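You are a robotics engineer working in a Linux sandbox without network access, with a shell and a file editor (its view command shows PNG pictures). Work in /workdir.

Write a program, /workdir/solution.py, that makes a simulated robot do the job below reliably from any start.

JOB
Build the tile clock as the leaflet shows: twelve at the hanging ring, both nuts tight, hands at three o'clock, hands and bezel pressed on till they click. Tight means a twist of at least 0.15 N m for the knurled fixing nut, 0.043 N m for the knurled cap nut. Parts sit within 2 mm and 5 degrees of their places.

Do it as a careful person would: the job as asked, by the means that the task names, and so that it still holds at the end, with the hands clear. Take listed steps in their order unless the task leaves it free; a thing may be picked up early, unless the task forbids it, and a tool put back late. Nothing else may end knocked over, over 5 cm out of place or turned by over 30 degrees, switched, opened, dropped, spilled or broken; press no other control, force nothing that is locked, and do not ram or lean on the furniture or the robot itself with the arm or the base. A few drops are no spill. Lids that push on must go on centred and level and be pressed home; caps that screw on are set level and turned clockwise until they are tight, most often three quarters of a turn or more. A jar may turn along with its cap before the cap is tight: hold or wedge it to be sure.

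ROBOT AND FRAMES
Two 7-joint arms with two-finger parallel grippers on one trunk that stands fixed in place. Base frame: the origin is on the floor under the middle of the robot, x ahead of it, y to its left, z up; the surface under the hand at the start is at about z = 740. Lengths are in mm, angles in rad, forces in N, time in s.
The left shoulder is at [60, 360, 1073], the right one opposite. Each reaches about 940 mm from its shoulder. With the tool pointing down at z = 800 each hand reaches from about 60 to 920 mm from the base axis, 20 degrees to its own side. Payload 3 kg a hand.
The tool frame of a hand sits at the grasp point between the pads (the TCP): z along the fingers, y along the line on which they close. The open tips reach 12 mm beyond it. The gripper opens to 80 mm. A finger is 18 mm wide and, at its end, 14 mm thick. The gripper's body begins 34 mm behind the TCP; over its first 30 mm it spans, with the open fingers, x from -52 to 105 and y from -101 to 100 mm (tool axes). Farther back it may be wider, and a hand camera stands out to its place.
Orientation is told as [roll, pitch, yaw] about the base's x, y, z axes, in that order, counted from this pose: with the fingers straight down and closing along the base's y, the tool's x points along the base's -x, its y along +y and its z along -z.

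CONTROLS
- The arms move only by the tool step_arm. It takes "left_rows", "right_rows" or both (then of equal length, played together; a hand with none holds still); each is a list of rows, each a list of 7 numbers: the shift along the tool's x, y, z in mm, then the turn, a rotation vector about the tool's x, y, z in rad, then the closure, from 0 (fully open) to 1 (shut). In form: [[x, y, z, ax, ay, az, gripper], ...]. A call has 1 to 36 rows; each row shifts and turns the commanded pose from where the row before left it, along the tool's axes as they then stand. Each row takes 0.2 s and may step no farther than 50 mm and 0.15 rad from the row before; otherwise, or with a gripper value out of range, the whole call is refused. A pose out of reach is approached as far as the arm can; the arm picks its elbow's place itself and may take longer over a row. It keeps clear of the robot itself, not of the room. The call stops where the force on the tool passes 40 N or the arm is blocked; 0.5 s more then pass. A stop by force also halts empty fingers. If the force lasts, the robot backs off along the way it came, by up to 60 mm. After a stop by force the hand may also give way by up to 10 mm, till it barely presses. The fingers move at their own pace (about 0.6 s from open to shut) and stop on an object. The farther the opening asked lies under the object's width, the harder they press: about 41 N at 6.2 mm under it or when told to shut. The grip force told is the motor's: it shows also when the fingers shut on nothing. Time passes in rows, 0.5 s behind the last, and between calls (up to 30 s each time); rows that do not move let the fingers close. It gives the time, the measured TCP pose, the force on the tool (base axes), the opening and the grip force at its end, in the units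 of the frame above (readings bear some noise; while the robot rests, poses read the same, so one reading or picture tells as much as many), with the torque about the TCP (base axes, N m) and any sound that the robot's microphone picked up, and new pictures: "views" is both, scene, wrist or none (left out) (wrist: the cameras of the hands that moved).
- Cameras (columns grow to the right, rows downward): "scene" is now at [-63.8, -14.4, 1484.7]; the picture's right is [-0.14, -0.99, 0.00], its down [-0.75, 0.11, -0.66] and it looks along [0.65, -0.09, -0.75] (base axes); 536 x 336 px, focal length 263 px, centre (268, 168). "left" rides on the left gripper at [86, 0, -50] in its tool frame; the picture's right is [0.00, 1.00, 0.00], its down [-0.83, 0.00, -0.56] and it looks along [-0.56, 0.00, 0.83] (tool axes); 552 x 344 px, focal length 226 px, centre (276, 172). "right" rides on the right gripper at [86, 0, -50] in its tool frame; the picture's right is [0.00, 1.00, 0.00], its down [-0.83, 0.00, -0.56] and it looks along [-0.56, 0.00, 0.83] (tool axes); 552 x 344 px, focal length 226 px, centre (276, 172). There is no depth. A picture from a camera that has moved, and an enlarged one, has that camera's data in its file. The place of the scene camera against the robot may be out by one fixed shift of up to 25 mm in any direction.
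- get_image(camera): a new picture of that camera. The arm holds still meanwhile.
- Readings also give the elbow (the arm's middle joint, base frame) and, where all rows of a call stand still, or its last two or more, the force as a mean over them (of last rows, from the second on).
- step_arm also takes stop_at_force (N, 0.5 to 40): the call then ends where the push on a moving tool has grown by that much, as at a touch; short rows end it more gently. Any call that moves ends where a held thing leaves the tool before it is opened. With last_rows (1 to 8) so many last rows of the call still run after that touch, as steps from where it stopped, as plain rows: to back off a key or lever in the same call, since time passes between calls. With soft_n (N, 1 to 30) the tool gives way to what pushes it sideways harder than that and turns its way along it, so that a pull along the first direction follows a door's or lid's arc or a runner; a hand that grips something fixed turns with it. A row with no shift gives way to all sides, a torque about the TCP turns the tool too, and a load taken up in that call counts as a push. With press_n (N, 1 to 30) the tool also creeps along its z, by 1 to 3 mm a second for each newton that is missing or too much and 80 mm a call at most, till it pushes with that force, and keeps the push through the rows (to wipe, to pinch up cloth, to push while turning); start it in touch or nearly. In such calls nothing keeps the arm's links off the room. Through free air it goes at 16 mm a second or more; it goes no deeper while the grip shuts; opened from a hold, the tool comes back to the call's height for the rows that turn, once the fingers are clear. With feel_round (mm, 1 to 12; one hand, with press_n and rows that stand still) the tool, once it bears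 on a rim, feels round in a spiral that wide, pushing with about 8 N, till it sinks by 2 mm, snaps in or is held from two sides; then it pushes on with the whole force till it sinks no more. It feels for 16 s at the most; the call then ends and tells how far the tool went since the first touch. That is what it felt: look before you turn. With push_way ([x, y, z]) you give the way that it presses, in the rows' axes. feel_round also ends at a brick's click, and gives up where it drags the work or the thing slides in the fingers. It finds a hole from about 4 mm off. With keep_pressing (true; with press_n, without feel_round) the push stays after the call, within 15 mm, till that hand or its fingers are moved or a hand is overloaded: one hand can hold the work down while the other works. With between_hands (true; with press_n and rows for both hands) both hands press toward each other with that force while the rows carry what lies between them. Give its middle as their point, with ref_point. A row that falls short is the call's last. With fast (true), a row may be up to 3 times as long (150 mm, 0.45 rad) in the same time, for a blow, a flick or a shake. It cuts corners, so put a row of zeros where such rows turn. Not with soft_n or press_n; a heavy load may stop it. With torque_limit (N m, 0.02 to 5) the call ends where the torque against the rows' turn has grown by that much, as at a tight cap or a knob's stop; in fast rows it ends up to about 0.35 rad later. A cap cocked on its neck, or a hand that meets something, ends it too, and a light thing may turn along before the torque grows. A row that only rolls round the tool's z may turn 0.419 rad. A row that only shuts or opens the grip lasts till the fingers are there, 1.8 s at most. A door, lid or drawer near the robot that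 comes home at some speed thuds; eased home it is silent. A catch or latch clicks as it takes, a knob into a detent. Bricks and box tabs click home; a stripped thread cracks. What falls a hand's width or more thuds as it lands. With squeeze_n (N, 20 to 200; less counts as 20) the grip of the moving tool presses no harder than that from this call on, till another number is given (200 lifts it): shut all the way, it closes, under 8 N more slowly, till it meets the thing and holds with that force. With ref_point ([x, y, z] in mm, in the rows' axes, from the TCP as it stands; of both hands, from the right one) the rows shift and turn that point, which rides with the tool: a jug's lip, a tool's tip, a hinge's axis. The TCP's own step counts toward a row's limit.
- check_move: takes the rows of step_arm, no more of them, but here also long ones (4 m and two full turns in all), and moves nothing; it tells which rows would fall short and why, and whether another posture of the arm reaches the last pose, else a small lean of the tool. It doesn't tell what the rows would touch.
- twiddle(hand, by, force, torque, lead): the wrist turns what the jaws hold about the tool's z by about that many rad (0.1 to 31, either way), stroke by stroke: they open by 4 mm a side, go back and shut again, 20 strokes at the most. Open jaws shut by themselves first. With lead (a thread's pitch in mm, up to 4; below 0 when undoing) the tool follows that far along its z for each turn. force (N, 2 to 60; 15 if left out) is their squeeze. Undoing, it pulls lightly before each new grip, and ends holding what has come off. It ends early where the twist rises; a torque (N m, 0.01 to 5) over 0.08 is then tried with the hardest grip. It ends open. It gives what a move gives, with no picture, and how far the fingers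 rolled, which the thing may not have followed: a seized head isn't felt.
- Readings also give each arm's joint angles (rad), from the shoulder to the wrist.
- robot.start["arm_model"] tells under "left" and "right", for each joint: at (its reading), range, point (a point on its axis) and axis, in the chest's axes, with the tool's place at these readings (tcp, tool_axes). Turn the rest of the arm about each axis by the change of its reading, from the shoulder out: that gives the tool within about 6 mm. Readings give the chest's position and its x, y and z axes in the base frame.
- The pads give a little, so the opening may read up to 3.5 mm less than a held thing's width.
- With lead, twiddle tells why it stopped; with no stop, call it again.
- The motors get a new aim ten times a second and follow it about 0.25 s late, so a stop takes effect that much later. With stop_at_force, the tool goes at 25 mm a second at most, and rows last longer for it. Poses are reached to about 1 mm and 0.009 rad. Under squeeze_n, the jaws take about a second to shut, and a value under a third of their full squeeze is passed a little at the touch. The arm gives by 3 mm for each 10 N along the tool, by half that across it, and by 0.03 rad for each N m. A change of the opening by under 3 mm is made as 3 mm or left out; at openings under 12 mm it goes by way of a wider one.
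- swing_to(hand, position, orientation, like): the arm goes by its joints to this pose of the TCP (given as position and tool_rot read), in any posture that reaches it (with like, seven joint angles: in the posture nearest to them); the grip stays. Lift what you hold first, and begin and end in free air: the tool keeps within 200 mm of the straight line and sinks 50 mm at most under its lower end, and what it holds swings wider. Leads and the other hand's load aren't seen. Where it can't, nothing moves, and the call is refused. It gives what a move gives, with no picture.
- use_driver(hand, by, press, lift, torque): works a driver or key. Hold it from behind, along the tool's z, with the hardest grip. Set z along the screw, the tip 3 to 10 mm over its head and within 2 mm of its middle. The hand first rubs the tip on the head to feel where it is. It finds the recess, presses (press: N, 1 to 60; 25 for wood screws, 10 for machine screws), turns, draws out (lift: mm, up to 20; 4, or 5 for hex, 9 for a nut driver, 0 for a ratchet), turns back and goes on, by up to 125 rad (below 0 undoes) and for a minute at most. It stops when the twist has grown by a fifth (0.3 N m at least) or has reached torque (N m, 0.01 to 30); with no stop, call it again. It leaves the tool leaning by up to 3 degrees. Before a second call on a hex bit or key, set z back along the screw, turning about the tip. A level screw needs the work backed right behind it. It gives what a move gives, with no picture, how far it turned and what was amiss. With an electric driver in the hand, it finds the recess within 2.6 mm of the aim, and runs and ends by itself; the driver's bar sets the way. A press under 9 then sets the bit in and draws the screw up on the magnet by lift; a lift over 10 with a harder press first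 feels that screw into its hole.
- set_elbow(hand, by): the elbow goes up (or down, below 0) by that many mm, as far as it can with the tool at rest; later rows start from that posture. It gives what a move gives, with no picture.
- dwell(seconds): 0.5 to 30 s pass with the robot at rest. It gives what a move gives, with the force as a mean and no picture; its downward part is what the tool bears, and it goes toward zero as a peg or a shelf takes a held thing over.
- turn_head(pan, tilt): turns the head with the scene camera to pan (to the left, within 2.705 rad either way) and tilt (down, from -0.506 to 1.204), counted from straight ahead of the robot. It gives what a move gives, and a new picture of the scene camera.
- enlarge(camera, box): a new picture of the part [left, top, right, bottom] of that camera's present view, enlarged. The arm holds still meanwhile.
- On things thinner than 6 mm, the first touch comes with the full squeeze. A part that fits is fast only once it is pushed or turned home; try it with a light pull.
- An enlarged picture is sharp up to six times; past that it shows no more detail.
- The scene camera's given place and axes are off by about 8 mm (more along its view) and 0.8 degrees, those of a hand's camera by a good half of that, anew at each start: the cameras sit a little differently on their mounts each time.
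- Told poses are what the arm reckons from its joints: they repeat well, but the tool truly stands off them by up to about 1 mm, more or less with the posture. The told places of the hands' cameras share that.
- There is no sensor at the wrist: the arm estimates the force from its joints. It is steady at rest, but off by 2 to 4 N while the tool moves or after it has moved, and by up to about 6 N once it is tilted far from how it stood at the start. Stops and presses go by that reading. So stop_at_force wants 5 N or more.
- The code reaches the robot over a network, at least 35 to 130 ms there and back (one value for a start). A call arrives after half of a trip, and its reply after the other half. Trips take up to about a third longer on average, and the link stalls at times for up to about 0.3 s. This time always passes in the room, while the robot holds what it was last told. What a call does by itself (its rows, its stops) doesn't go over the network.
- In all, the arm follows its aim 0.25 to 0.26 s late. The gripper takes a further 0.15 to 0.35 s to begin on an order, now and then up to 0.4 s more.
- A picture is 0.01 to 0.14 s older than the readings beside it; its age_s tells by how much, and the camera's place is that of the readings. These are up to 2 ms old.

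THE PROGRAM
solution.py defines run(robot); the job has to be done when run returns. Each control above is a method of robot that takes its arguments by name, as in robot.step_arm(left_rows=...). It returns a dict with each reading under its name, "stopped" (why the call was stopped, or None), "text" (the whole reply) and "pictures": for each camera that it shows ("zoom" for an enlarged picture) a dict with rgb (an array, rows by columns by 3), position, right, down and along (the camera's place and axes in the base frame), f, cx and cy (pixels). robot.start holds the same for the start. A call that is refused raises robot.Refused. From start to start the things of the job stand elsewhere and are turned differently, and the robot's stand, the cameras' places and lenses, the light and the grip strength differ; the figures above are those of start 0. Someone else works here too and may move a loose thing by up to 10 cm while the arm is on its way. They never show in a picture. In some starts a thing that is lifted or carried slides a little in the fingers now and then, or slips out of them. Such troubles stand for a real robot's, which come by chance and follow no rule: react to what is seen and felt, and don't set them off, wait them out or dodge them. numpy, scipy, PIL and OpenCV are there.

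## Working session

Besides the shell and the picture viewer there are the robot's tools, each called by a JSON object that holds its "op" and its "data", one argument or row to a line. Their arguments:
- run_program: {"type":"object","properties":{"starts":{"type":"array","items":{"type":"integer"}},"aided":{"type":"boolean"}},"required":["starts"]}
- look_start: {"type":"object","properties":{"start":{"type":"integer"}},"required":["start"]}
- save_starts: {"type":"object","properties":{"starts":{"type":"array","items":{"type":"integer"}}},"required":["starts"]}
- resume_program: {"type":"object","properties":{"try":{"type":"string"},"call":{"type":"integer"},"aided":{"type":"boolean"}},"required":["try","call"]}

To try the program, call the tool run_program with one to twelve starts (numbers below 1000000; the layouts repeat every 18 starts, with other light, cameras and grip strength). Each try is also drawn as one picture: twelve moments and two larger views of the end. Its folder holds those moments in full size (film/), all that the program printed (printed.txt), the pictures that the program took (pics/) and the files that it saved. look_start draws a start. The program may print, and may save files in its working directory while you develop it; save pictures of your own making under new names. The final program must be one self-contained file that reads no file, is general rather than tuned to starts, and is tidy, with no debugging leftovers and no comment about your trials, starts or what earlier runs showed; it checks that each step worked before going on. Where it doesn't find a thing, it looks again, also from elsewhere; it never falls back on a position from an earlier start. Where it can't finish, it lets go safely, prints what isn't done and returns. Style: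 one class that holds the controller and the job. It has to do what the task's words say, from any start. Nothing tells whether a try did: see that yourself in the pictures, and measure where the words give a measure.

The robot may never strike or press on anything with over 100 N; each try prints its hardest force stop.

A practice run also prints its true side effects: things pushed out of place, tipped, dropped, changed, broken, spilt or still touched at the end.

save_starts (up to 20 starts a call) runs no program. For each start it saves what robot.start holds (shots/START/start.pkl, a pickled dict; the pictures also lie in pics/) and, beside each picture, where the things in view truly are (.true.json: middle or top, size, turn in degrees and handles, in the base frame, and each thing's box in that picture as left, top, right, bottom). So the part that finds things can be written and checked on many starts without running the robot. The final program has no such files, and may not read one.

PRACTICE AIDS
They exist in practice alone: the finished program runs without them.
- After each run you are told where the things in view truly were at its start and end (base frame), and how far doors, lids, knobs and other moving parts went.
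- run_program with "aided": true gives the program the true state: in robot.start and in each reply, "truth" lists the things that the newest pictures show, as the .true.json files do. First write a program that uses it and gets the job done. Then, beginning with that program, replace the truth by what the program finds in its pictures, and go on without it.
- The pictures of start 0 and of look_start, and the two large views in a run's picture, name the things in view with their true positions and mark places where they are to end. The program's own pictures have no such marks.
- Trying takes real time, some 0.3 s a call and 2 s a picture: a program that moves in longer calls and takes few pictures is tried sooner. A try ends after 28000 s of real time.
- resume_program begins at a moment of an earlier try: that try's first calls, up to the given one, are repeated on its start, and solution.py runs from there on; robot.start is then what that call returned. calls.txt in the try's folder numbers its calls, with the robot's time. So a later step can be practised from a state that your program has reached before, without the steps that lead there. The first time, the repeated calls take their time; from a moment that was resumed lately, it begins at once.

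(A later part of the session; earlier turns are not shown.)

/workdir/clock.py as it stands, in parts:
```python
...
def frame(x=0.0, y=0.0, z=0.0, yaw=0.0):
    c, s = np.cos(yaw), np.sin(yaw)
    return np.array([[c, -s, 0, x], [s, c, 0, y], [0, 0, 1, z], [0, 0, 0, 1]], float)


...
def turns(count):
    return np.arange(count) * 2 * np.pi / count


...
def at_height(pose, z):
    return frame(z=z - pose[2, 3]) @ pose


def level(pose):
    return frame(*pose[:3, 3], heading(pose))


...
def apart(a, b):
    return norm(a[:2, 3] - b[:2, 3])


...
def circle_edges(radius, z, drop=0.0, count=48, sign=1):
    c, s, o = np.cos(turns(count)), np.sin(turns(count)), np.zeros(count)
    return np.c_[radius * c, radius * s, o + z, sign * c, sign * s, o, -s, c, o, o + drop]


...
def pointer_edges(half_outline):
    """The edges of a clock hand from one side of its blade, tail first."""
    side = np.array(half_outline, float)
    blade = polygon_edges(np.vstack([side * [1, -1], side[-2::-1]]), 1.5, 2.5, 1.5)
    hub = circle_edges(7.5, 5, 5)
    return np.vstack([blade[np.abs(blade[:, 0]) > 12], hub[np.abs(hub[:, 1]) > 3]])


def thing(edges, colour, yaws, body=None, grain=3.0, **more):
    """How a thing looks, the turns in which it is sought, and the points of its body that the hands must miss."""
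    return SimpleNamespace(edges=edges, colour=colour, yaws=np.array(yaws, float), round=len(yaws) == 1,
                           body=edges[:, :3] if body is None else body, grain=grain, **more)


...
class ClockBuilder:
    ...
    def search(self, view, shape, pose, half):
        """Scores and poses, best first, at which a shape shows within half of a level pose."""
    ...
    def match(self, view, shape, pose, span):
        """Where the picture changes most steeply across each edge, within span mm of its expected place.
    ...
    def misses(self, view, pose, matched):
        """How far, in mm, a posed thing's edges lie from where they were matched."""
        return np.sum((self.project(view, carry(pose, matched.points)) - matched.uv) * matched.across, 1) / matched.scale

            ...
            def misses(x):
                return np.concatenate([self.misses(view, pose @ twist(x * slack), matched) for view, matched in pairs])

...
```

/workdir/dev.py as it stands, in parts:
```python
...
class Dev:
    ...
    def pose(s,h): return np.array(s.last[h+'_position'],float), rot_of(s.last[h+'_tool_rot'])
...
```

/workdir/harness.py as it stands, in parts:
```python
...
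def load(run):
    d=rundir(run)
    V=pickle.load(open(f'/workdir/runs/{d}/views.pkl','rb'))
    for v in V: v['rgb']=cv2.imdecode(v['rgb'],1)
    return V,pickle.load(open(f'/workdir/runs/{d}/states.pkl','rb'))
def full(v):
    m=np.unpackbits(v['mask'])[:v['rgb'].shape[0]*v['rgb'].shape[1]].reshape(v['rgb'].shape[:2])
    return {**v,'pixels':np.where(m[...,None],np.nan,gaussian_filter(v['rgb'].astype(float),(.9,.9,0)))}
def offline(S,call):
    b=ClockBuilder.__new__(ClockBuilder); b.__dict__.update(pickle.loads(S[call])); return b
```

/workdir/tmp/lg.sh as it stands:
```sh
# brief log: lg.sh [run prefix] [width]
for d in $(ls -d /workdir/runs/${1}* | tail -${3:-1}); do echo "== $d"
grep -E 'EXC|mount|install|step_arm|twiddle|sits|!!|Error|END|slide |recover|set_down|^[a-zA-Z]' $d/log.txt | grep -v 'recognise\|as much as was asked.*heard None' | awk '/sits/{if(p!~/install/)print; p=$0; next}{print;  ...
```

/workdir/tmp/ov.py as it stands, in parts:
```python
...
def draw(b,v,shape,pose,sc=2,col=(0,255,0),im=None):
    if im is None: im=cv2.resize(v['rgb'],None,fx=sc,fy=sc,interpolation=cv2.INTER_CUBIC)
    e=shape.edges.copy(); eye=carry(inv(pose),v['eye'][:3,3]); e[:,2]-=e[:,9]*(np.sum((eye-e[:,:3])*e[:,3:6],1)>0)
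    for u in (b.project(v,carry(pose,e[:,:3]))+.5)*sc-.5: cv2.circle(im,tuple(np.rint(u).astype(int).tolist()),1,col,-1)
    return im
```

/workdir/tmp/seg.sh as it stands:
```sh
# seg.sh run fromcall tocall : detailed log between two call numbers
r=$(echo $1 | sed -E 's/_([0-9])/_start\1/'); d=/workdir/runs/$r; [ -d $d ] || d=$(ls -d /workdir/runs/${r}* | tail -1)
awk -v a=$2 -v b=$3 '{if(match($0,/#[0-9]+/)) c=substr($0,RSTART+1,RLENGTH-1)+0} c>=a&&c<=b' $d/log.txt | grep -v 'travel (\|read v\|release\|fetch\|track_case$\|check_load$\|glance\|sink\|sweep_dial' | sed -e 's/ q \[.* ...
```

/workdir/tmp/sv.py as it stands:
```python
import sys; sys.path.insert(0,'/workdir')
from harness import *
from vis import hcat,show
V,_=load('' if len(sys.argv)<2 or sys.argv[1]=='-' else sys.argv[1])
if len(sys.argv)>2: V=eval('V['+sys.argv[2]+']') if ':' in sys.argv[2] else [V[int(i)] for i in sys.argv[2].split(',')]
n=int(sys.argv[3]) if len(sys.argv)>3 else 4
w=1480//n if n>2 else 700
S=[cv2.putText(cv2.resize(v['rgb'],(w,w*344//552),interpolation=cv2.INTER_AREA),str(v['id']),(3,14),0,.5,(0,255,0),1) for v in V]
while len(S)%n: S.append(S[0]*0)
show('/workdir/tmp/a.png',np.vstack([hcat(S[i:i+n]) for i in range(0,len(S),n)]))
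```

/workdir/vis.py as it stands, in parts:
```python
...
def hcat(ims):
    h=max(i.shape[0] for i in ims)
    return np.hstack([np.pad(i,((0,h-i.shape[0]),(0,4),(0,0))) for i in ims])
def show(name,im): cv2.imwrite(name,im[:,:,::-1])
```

```bash
cd /workdir; bash tmp/lg.sh 045 170
```

```text
== /workdir/runs/045_start4

#554 t839 r0 L install bezel sits bezel False (2.4 1.5 2.8|0.0|-1.2 1.5)
!! confirm the bezel does not sit right (555.9 -51.0 839.3|91.8|-0.2 -0.0) [0.234, 0.483, 0.319, 2.087, -0.262, 0.602, -0.867] 
bezel: the bezel does not sit right
#583 t878 r36 R recover bezel
#593 t888 r45 R install bezel sits bezel True (-0.4 -0.1 1.2|0.0|-0.2 0.1)
#628 step_arm {'press_n': 12} (649.5 46.8 787.9|-90.0|-0.0 -0.1) w 0.00 | None | heard snap  sits bezel True (-0.4 0.0 0.8|0.0|0.2 -0.1)
#637 t939 r117 L install hour hand
!! check_load the hour hand has shifted in the fingers (648.7 -47.2 821.2|-88.7|-0.3 1.5) [0.356, 0.871, 0.323, 1.449, -0.342, 0.897, -0.756] 
hour hand: the hour hand has shifted in the fingers
#651 t958 r133 L recover hour hand
#652 t960 r135 L set_down (640.0 120.0 739.6|-88.7|0.0 0.0)
#705 t1033 r236 L install hour hand
!! glance the hour hand is not where it was (728.6 296.8 839.9|174.4|0.2 0.1) [0.099, 0.667, -0.007, 1.721, 0.01, 0.752, -3.152] 
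hour hand: the hour hand is not where it was
#710 t1052 r243 L recover hour hand
#739 t1089 r281 L install hour hand
!! pick the hour hand is not where it was (640.1 120.7 767.6|-77.8|0.0 0.0) [0.36, 0.71, 0.031, 1.881, -0.038, 0.55, -0.941] 
hour hand: the hour hand is not where it was
#745 t1100 r289 L recover hour hand
#784 t1143 r337 L install hour hand
!! glance the hour hand is not where it was (759.1 301.1 839.9|176.0|3.5 0.5) [0.023, 0.749, 0.061, 1.578, 0.028, 0.808, -3.161] 
hour hand: the hour hand is not where it was
#788 t1155 r343 L recover hour hand
#817 t1192 r379 L install hour hand
#838 step_arm {'press_n': 8, 'feel_round': 2} (648.0 -48.4 795.8|-89.3|-0.1 0.7) w 13.80 | it sank and bears again, or is held from two sides; the commanded pose is now t sits hour hand True (0.2 -0.4 1.5|-1.5|0.1 -0.0)
#849 step_arm {'press_n': 12} (649.6 -48.2 801.1|-88.8|0.4 -0.3) w 8.10 | None 
#850 step_arm {'press_n': 18} (649.8 -48.6 800.7|-88.9|0.5 -0.4) w 8.20 | None | heard snap  sits hour hand True (0.2 -0.4 1.2|-1.6|0.0 -0.1)
#854 t1240 r435 L install minute hand sits minute hand True (-0.1 -0.1 1.0|-0.9|0.0 0.3)
#882 step_arm {'press_n': 12} (649.5 -48.3 806.6|1.5|-0.3 -0.4) w 9.40 | None 
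#883 step_arm {'press_n': 18} (649.3 -48.7 805.7|1.6|-0.2 -0.4) w 9.80 | None | heard snap  sits minute hand True (-0.1 -0.1 -0.2|-0.6|0.0 -1.0)
#887 t1277 r486 L install cap nut sits cap nut True (-0.8 -0.5 5.1|0.0|0.2 -0.2)
#914 twiddle (648.2 -47.7 811.5|-75.5|-0.8 0.1) w 22.60 | None | heard None 7.40
#916 twiddle (648.2 -47.4 811.6|-75.0|0.1 0.2) w 22.10 | None | heard None 7.40
#920 twiddle (648.2 -47.6 809.7|-75.2|-0.4 0.4) w 21.60 | None | heard None 7.40
#922 twiddle (648.0 -47.8 809.1|-73.9|0.1 0.3) w 22.10 | None | heard None 7.40
#925 twiddle (647.4 -48.3 809.3|-73.8|0.1 -0.0) w 22.50 | None | heard None 7.40
#930 twiddle (647.2 -47.6 808.1|-17.3|0.3 -0.2) w 22.60 | the twist at the wrist rose to the torque asked for | heard None 0.98 sits cap nut True (-0.4 -0.1 0.8|0.0|0.1 -0.1)
The clock is built.
END calls 943 views 116 real 1028 fitted 19
```

```bash
cd /workdir; bash tmp/seg.sh 045_4 637 660 170 | grep -v '^identify\|^->' | head -36; python3 - <<'E'
import sys; sys.path.insert(0,'/workdir')
from harness import *
V,S=load('045_4'); print([(v['id'],v['call']) for v in V if 637<v['call']<760])
E
```

```text
#637 t939 r117 L install hour hand
sits hour hand False (-388.0 28.7 -23.5|86.6|0.4 -0.5)
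plan 1.67 left (0.0 0.0 12.7|-0.0|0.0 0.0)
#637 t939 r117 L pick hour hand (0.0 0.0 12.7|-0.0|0.0 0.0)
fit [v16] hour hand 0.77 (670.5 340.4 759.7|-2.7|0.4 -0.4)
fit [v16] hour hand 0.78 (670.4 340.1 759.8|-1.9|0.0 -0.0)
lower (670.4 340.1 788.5|-1.9|0.0 0.0) -> -0.62
fit [v16 v17] hour hand 0.73 (670.0 340.3 759.5|-2.3|0.0 0.1)
fit [v16 v17] hour hand 0.95 (672.5 340.1 756.6|-2.2|0.2 -1.2)
lower (672.5 340.1 769.3|-2.2|0.0 0.0) -> 0.08
settle (672.6 339.7 769.3|-2.1|0.0 0.4) err [ 0.08 -0.41 -0.02]
held (0.0 0.0 -12.6|-0.1|0.2 -1.6) w 13.80 34.00
#648 t952 r126 L offer (0.0 0.0 20.0|-90.0|0.0 0.0)
#648 t952 r126 L convey (648.6 -48.2 796.1|-88.8|-0.2 1.6)
fit [v18] shape 0.74 (648.3 -47.9 763.7|1.2|-0.0 0.0)
fit [v19] hour hand 0.27 (648.5 -47.0 808.9|-90.1|0.1 0.6)
fit [v19] hour hand 0.15 (649.0 -47.0 805.4|-89.1|-0.1 0.4)
fit [v19] hour hand 0.31 (648.9 -46.8 801.6|-88.8|0.0 -0.3)
fit [v19] hour hand 0.30 (647.8 -43.1 811.9|-87.8|1.4 4.1)
!! check_load the hour hand has shifted in the fingers (648.7 -47.2 821.2|-88.7|-0.3 1.5) [0.356, 0.871, 0.323, 1.449, -0.342, 0.897, -0.756] 
hour hand: the hour hand has shifted in the fingers
#651 t958 r133 L recover hour hand
#651 t958 r133 L let_go
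#652 t960 r135 L set_down (640.0 120.0 739.6|-88.7|0.0 0.0)
#652 t960 r135 L convey (640.0 119.6 752.2|-88.6|-0.2 1.6)
lower (640.0 119.6 750.2|-88.6|-0.2 1.6) -> 2.30
#657 t970 r143 L seek board
[(16, 641), (17, 643), (18, 650), (19, 651), (20, 662), (21, 663), (22, 670), (23, 671), (24, 678), (25, 679), (26, 680), (27, 681), (28, 682), (29, 684), (30, 685), (31, 686), (32, 687), (33, 688), (34, 690), (35, 691), (36, 692), (37, 693), (38, 694), (39, 697), (40, 698), (41, 699), (42, 700), (43, 701), (44, 704), (45, 705), (46, 710), (47, 716), (48, 717), (49, 724), (50, 725), (51, 732), (52, 733), (53, 734), (54, 735), (55, 736), (56, 738), (57, 739), (58, 743), (59, 745), (60, 752), (61, 753)]
```

```bash
cd /workdir; cat > tmp/t1.py <<'E'
import sys; sys.path.insert(0,'/workdir')
from tmp.ov import *
V,S=load('045_4'); b=offline(S,648); P=frame(672.5,340.1,756.6,np.radians(-2.2)); sh=THINGS['hour hand']
ims=[draw(b,V[16],sh,P,1.3),draw(b,V[17],sh,P,1.3),draw(b,V[19],sh,V[19]['tool']@b.held,1.3),draw(b,V[58],sh,offline(S,744).places['hour hand'],1.3)]
show('tmp/a.png',np.vstack([hcat(ims[:2]),hcat(ims[2:4])]))
E
python3 tmp/t1.py
```

```text
(no output)
```

View /workdir/tmp/a.png

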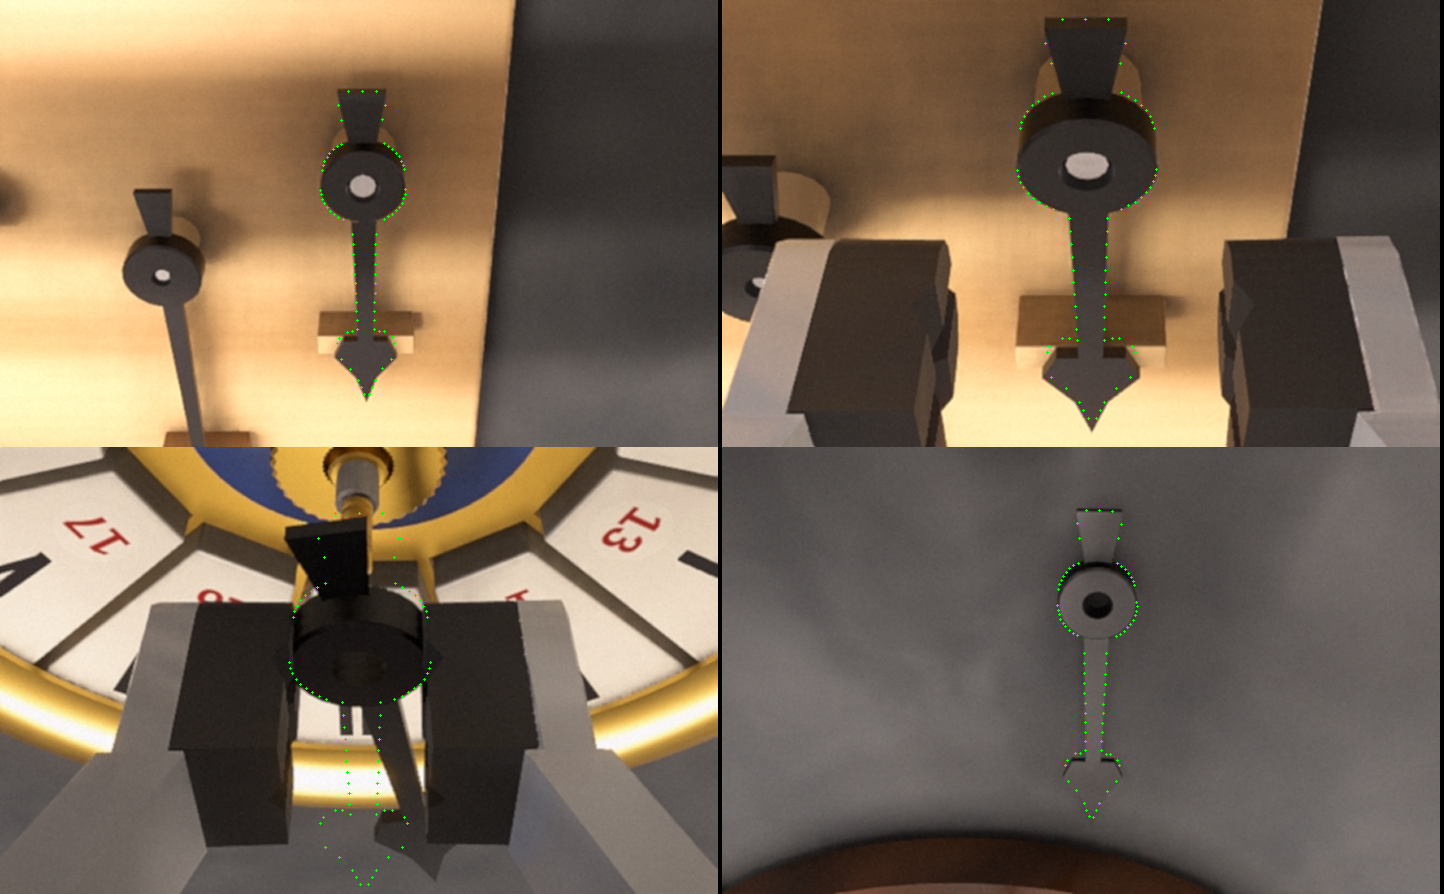

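```bash
cd /workdir; bash tmp/seg.sh 045_4 657 746 130 | grep -v '^identify\|^->' | grep -v 'fit \[v[0-9]*\] [a-z ]* 0\.[0-3]' | head -70
```

```text
#657 t970 r143 L seek board
#661 t975 r147 L scan [board] False
#662 t975 r148 L recognise board (584.6 269.5 739.6|-2.9|0.0 0.0) False
fit [v21] board 1.00 (582.7 267.7 740.7|-2.3|0.1 -0.2)
#663 t975 r148 L seek case
#669 t985 r156 R scan [case] False
#670 t985 r156 R recognise case (645.0 -48.7 763.7|-0.0|0.0 0.0) False
fit [v23] bezel 0.94 (648.8 -48.2 760.2|0.0|0.1 -0.1)
fit [v23] shape 0.91 (649.2 -47.9 764.0|1.6|0.0 0.0)
fit [v23] shape 0.53 (648.4 -48.6 764.3|2.1|-0.0 -0.0)
fit [v23] shape 0.91 (649.2 -47.9 764.0|1.6|0.0 0.0)
fit [v23] shape 0.44 (646.9 -48.7 764.1|-0.1|0.0 -0.0)
fit [v23] shape 0.91 (649.2 -47.9 764.0|1.6|0.0 0.0)
#671 t985 r158 R seek hour hand
#677 t996 r164 L scan [hour hand] True
#678 t996 r168 L recognise hour hand (757.2 -24.5 769.6|128.0|0.0 0.0) True
fit [v25] hour hand 0.40 (750.5 -25.7 768.4|-96.4|2.2 -1.7)
#679 t996 r171 L recognise hour hand (627.6 -90.5 769.6|120.0|0.0 0.0) True
#680 t996 r172 L recognise hour hand (600.0 -46.1 769.6|-56.0|0.0 0.0) True
#681 t996 r172 L recognise hour hand (644.4 -0.5 769.6|-32.0|0.0 0.0) True
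fit [v28] hour hand 0.40 (656.4 -10.3 758.3|-136.6|-5.3 2.8)
#683 t1003 r176 L scan [hour hand] True
#684 t1003 r179 L recognise hour hand (762.7 -19.2 769.6|148.0|0.0 0.0) True
fit [v30] hour hand 0.40 (763.1 -19.1 769.9|146.3|-3.2 -4.8)
fit [v30] hour hand 0.43 (762.7 -16.7 771.9|138.2|-4.6 -2.5)
#685 t1003 r181 L recognise hour hand (625.9 -4.8 769.6|-116.0|0.0 0.0) True
fit [v31] hour hand 0.42 (628.8 1.1 776.6|-117.6|-0.2 1.3)
fit [v31] hour hand 0.43 (642.9 3.5 774.3|-28.0|-0.5 0.7)
#686 t1003 r182 L recognise hour hand (839.5 -25.2 739.6|100.0|0.0 0.0) True
#687 t1003 r182 L recognise hour hand (600.7 -45.6 769.6|-56.0|0.0 0.0) True
fit [v33] hour hand 0.41 (602.2 -37.5 772.9|-50.3|4.8 0.9)
#689 t1011 r186 L scan [hour hand] True
#690 t1011 r188 L recognise hour hand (754.7 -37.4 769.6|116.0|0.0 0.0) True
fit [v35] hour hand 0.41 (751.7 -36.3 771.0|116.0|0.5 2.4)
fit [v35] hour hand 0.42 (750.3 -35.9 768.8|124.5|-1.2 -6.2)
#691 t1011 r191 L recognise hour hand (595.1 21.4 739.6|28.0|0.0 0.0) True
#692 t1011 r192 L recognise hour hand (585.5 16.6 754.6|32.0|0.0 0.0) True
fit [v37] hour hand 0.42 (584.2 17.2 760.5|29.9|-1.7 -2.8)
#693 t1011 r192 L recognise hour hand (650.3 43.0 739.6|-164.0|0.0 0.0) True
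#694 t1011 r193 L find [hour hand] True
#696 t1018 r196 L scan [hour hand] True
#697 t1018 r207 L recognise hour hand (761.2 -28.7 769.6|136.0|0.0 0.0) True
fit [v40] hour hand 0.49 (754.7 -18.0 782.2|-114.6|5.7 -4.3)
#698 t1018 r214 L recognise hour hand (722.8 1.3 739.6|-56.0|0.0 0.0) True
#699 t1018 r214 L recognise hour hand (931.6 -69.5 769.6|152.0|0.0 0.0) True
fit [v42] hour hand 0.47 (931.3 -67.6 771.5|150.8|-3.3 -3.0)
fit [v42] hour hand 0.48 (945.7 -75.6 766.0|154.2|-0.5 -0.4)
#700 t1018 r215 L recognise hour hand (948.4 7.3 739.6|-4.0|0.0 0.0) True
#703 t1033 r218 L scan [hour hand] True
#704 t1033 r229 L recognise hour hand (728.7 297.1 769.6|172.0|0.0 0.0) True
fit [v45] hour hand 0.51 (728.6 296.8 769.0|174.3|-0.1 1.1)
#705 t1033 r236 L install hour hand
sits hour hand False (-342.3 89.1 -15.0|-97.3|-0.1 1.1)
plan 2.34 left (0.0 0.0 12.7|-0.0|0.0 0.0)
#705 t1033 r236 L pick hour hand (0.0 0.0 12.7|-0.0|0.0 0.0)
hour hand: the hour hand is not where it was
#710 t1052 r243 L recover hour hand
#710 t1052 r243 L let_go
#712 t1056 r245 L seek board
#715 t1063 r251 L scan [board] False
#716 t1063 r251 L recognise board (584.2 269.3 739.6|-2.9|0.0 0.0) False
fit [v48] board 1.00 (583.2 267.5 740.7|-2.3|0.1 -0.2)
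#717 t1063 r252 L seek case
#723 t1072 r259 R scan [case] False
#724 t1072 r260 R recognise case (646.3 -49.8 763.7|-0.0|0.0 0.0) False
fit [v50] bezel 0.91 (648.3 -47.5 760.3|-0.0|0.0 0.0)
fit [v50] bezel 0.91 (648.3 -47.5 760.3|0.0|0.0 0.0)
fit [v50] shape 0.90 (648.8 -47.4 763.9|1.6|-0.0 0.0)
fit [v50] shape 0.48 (647.0 -49.3 764.5|2.7|-0.0 -0.0)
fit [v50] shape 0.90 (648.8 -47.4 763.9|1.6|-0.0 0.0)
```

```bash
cd /workdir; python3 tmp/sv.py 045_4 24,25,29,34,44,45,51,57,59 3
```

```text
(no output)
```

View /workdir/tmp/a.png

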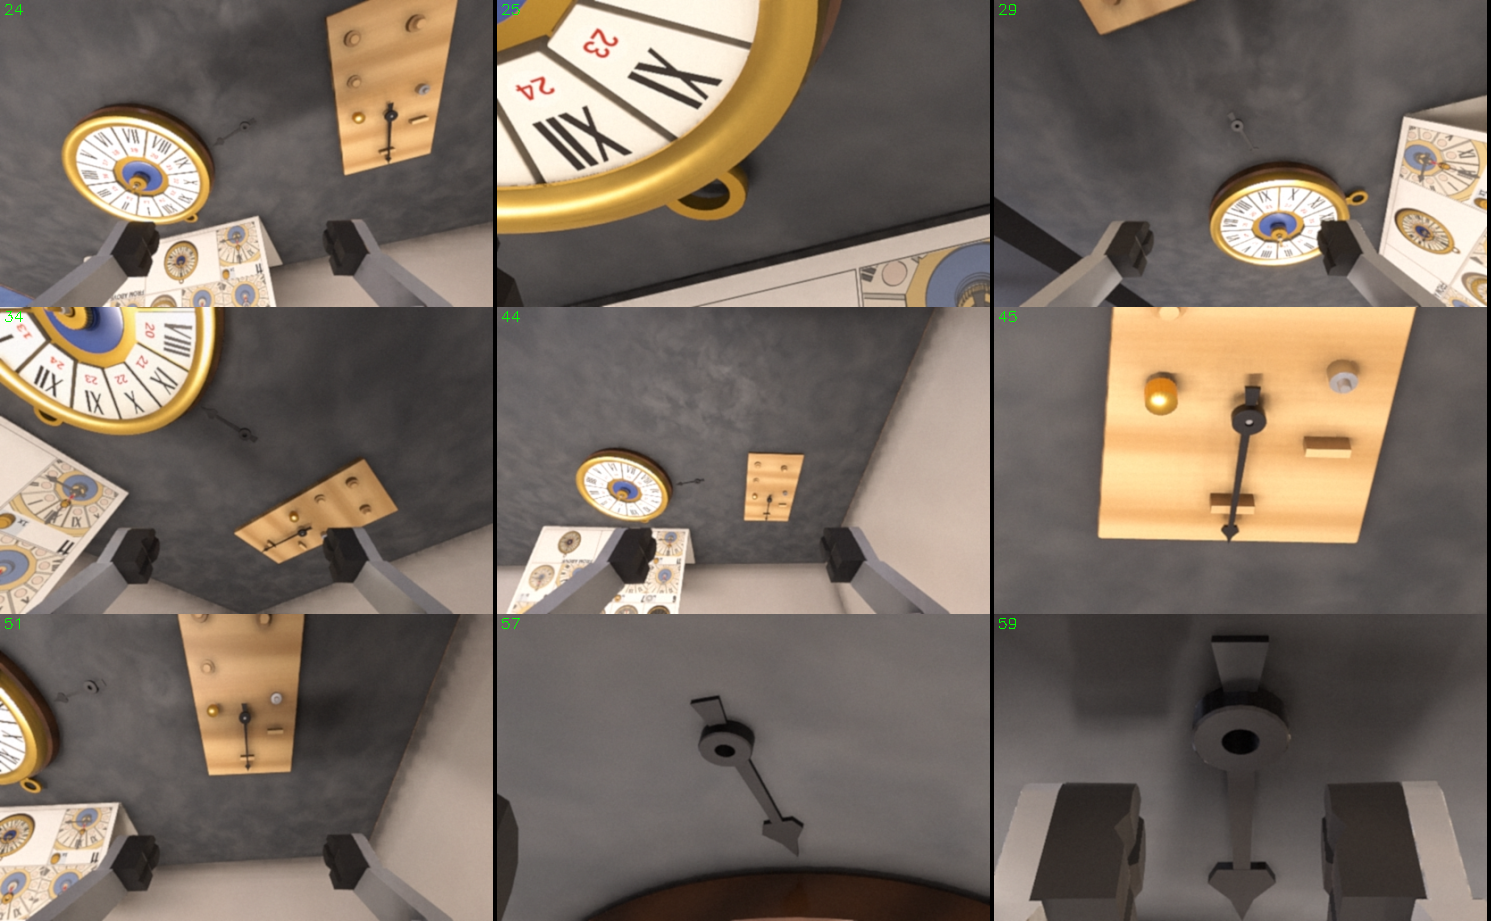

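```bash
cd /workdir; cat > tmp/t2.py <<'E'
import sys; sys.path.insert(0,'/workdir')
from tmp.ov import *
V,S=load('045_4'); b=offline(S,745); P=b.places['hour hand']; print(p6(P))
old=THINGS['hour hand']; e=old.edges
top=e[np.hypot(e[:,0],e[:,1])<8].copy(); top[:,9]=0
variants={'old':e,'hole':np.vstack([e,circle_edges(2.9,5,0,24,-1)]),'hole+top':np.vstack([e,top[::2],circle_edges(2.9,5,0,24,-1)])}
P=frame(640.1,120.7,740,np.radians(-77.8))
for k,E in variants.items():
    sh=thing(E,COLOUR,turns(90),grain=1.2)
    print(k,[(i,fmt(list(b.fit([full(V[i])],sh,P,(4,0.5,0.005,0.1))))) for i in (57,58,59)])
    print('   board',[(i,fmt(list(b.fit([full(V[i])],sh,frame(672.5,340.1,757.5,np.radians(-2.2)),(4,0.5,0.005,0.1))))) for i in (16,17)])
    print('   both',fmt(list(b.fit([full(V[16]),full(V[17])],sh,frame(672.5,340.1,757.5,np.radians(-2.2)),(4,4,0.03,0.03)))))
    bb=offline(S,648); pose=V[19]['tool']@bb.held
    print('   hand',[fmt(list(b.fit([full(V[19])],sh,pose@frame(yaw=t),(0.4,3,0.01,0.05),(2,1,0.6)))) for t in(-.3,-.2,-.1,0)])
    for i in (24,29,34,51,44):
        v=full(V[i]); r=b.search(v,sh,frame(640,120,740),70)
        print('   near',i,[(round(float(s),2),int(apart(p,P))) for s,p in r[:4]])
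E
python3 tmp/t2.py
```

```text
(641.1 120.4 738.6|-78.1|-0.0 -0.1)
old [(57, '[0.81 (641.4 120.8 739.9|-77.8|0.0 -0.0)]'), (58, '[0.58 (640.9 120.8 740.0|-77.8|0.0 -0.1)]'), (59, '[0.67 (641.0 120.9 740.0|-78.0|0.0 -0.2)]')]
   board [(16, '[0.84 (672.0 340.1 757.5|-2.3|0.0 -0.1)]'), (17, '[0.80 (672.0 340.2 757.6|-2.3|0.0 -0.3)]')]
   both [0.95 (672.6 340.1 756.5|-2.2|0.2 -1.3)]
   hand ['[0.44 (648.8 -47.0 808.8|-106.0|-0.0 0.2)]', '[0.48 (649.1 -47.0 808.7|-104.4|-0.0 0.3)]', '[0.28 (648.3 -47.0 808.9|-93.9|0.1 0.7)]', '[0.25 (648.6 -47.0 808.8|-87.5|0.0 0.5)]']
   near 24 [(0.34, 0), (0.31, 64)]
   near 29 [(0.35, 0), (0.31, 73), (0.3, 77)]
   near 34 [(0.42, 75), (0.41, 70), (0.37, 0)]
   near 51 [(0.3, 71), (0.27, 2)]
   near 44 [(0.41, 1), (0.35, 44), (0.28, 65)]
hole [(57, '[0.90 (641.4 121.1 739.9|-77.8|0.0 -0.1)]'), (58, '[0.68 (640.9 121.0 739.9|-78.1|-0.0 -0.1)]'), (59, '[0.75 (641.0 121.1 740.0|-78.1|0.0 -0.3)]')]
   board [(16, '[0.76 (672.0 340.1 757.5|-2.3|0.0 -0.1)]'), (17, '[0.81 (671.9 340.2 757.5|-2.3|0.0 -0.3)]')]
   both [0.83 (672.5 340.1 756.8|-2.2|0.1 -1.1)]
   hand ['[0.48 (648.6 -46.9 809.3|-107.1|-0.1 0.1)]', '[0.47 (648.6 -47.0 809.2|-103.7|-0.1 0.3)]', '[0.37 (648.5 -47.1 809.0|-94.6|-0.1 0.8)]', '[0.42 (648.6 -47.1 809.1|-89.1|0.0 0.8)]']
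   near 24 [(0.31, 1), (0.26, 42), (0.24, 72)]
   near 29 [(0.42, 1), (0.26, 70), (0.25, 68)]
   near 34 [(0.33, 73), (0.32, 74), (0.32, 1)]
   near 51 [(0.26, 1), (0.26, 70), (0.25, 81)]
   near 44 [(0.33, 2), (0.33, 42), (0.27, 77), (0.22, 89)]
hole+top [(57, '[0.87 (641.5 121.2 739.9|-77.9|0.0 -0.1)]'), (58, '[0.67 (640.9 121.0 739.9|-78.0|-0.0 -0.1)]'), (59, '[0.71 (641.0 121.2 740.0|-78.1|0.0 -0.3)]')]
   board [(16, '[0.79 (671.7 340.1 757.4|-2.3|-0.0 -0.1)]'), (17, '[0.75 (671.8 340.2 757.4|-2.3|-0.0 -0.2)]')]
   both [0.80 (672.5 340.1 756.7|-2.3|0.1 -1.2)]
   hand ['[0.46 (648.6 -47.0 809.0|-107.0|-0.1 0.3)]', '[0.45 (648.6 -47.0 809.2|-103.4|-0.1 0.3)]', '[0.34 (648.6 -47.0 808.9|-94.5|-0.1 0.8)]', '[0.38 (648.7 -47.1 809.0|-88.0|0.0 0.7)]']
   near 24 [(0.29, 1), (0.27, 42), (0.22, 76)]
   near 29 [(0.46, 1), (0.26, 70), (0.25, 68)]
   near 34 [(0.33, 0), (0.32, 71), (0.32, 74)]
   near 51 [(0.29, 1), (0.27, 70), (0.26, 81)]
   near 44 [(0.37, 2), (0.35, 42), (0.27, 77), (0.21, 89)]
```

```bash
cd /workdir; cat > tmp/t2.py <<'E'
import sys; sys.path.insert(0,'/workdir')
from tmp.ov import *
V,S=load('045_4'); b=offline(S,745)
# refine outlines from level views (table and spindle)
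def shape(o,hole): return thing(np.vstack([pointer_edges(o),circle_edges(hole,5,0,24,-1)]),COLOUR,turns(90))
def report(name,o,hole,items):
    sh=shape(o,hole); hub=thing(sh.edges[sh.edges[:,0]<30],COLOUR,[0,1]); A=[]
    for i,P in items:
        v=full(V[i]); s,P=b.fit([v],sh,P,(2,0.01,0.0001,0.03)); s,P=b.fit([v],hub,P,(2,0.01,0.0001,0.0001))
        m=b.match(v,sh,P,1.5); d=-b.misses(v,P,m); A+=list(np.c_[m.points[:,:2],d])
    A=np.array(A); xs=[p[0] for p in o]
    for lo,hi in [(-17.1,-16.9),(-16.9,-12),(-8,8)]+[(a-.01,c+.01) if c-a<.2 else (a+.02,c-.02) for a,c in zip(xs[2:],xs[3:])]:
        k=(A[:,0]>lo)&(A[:,0]<hi); print(name,lo,hi,k.sum(),np.percentile(A[k,2],[25,50,75]).round(2) if k.any() else '')
T=frame(641,121,739.7,np.radians(-78))
L=[(v['id'],v['call']) for v in V if 836<v['call']<890]; print(L)
bb=offline(S,853); H=at_height(level(bb.places['hour hand']),783.8)
report('hour',[(-17, 4.4), (-7.5, 2.7), (8, 2.3), (39, 1.7), (39.1, 5), (44, 6.5),(50, 2.3), (58, 0)],2.9,[(57,T),(58,T),(59,T),([i for i,c in L if c<=854][-1],H)])
bb=offline(S,886); H=at_height(level(bb.places['minute hand']),788.8)
report('min',[(-17, 3.5), (-7.5, 2.2), (8, 1.9), (69, 1.2), (69.1, 3), (72, 4),(76.5, 1.5), (82, 0)],2,[([i for i,c in L if c<=887][-1],H)])
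E
python3 tmp/t2.py
```

```text
[(95, 837), (96, 841), (97, 842), (98, 853), (99, 854), (100, 858), (101, 860), (102, 868), (103, 869), (104, 876), (105, 877), (106, 886), (107, 887)]
hour -17.1 -16.9 12 [-0.65 -0.5  -0.28]
hour -16.9 -12 16 [-0.24 -0.2  -0.17]
hour -8 8 214 [-0.31 -0.09  0.04]
hour 8.02 38.98 82 [-0.1  -0.02  0.04]
hour 38.99 39.11 14 [-1.33 -0.56 -0.5 ]
hour 39.120000000000005 43.98 12 [-0.67 -0.39 -0.31]
hour 44.02 49.98 10 [0.14 0.28 0.36]
hour 50.02 57.98 17 [0.04 0.08 0.28]
min -17.1 -16.9 2 [-0.09 -0.09 -0.09]
min -16.9 -12 4 [-0.06 -0.06 -0.05]
min -8 8 53 [-0.26 -0.13  0.04]
min 8.02 68.98 45 [-0.03  0.02  0.12]
min 68.99 69.11 4 [-1.17 -1.16 -1.15]
min 69.11999999999999 71.98 0 
min 72.02 76.48 4 [0.73 0.74 0.77]
min 76.52 81.98 4 [0.34 0.35 0.37]
```

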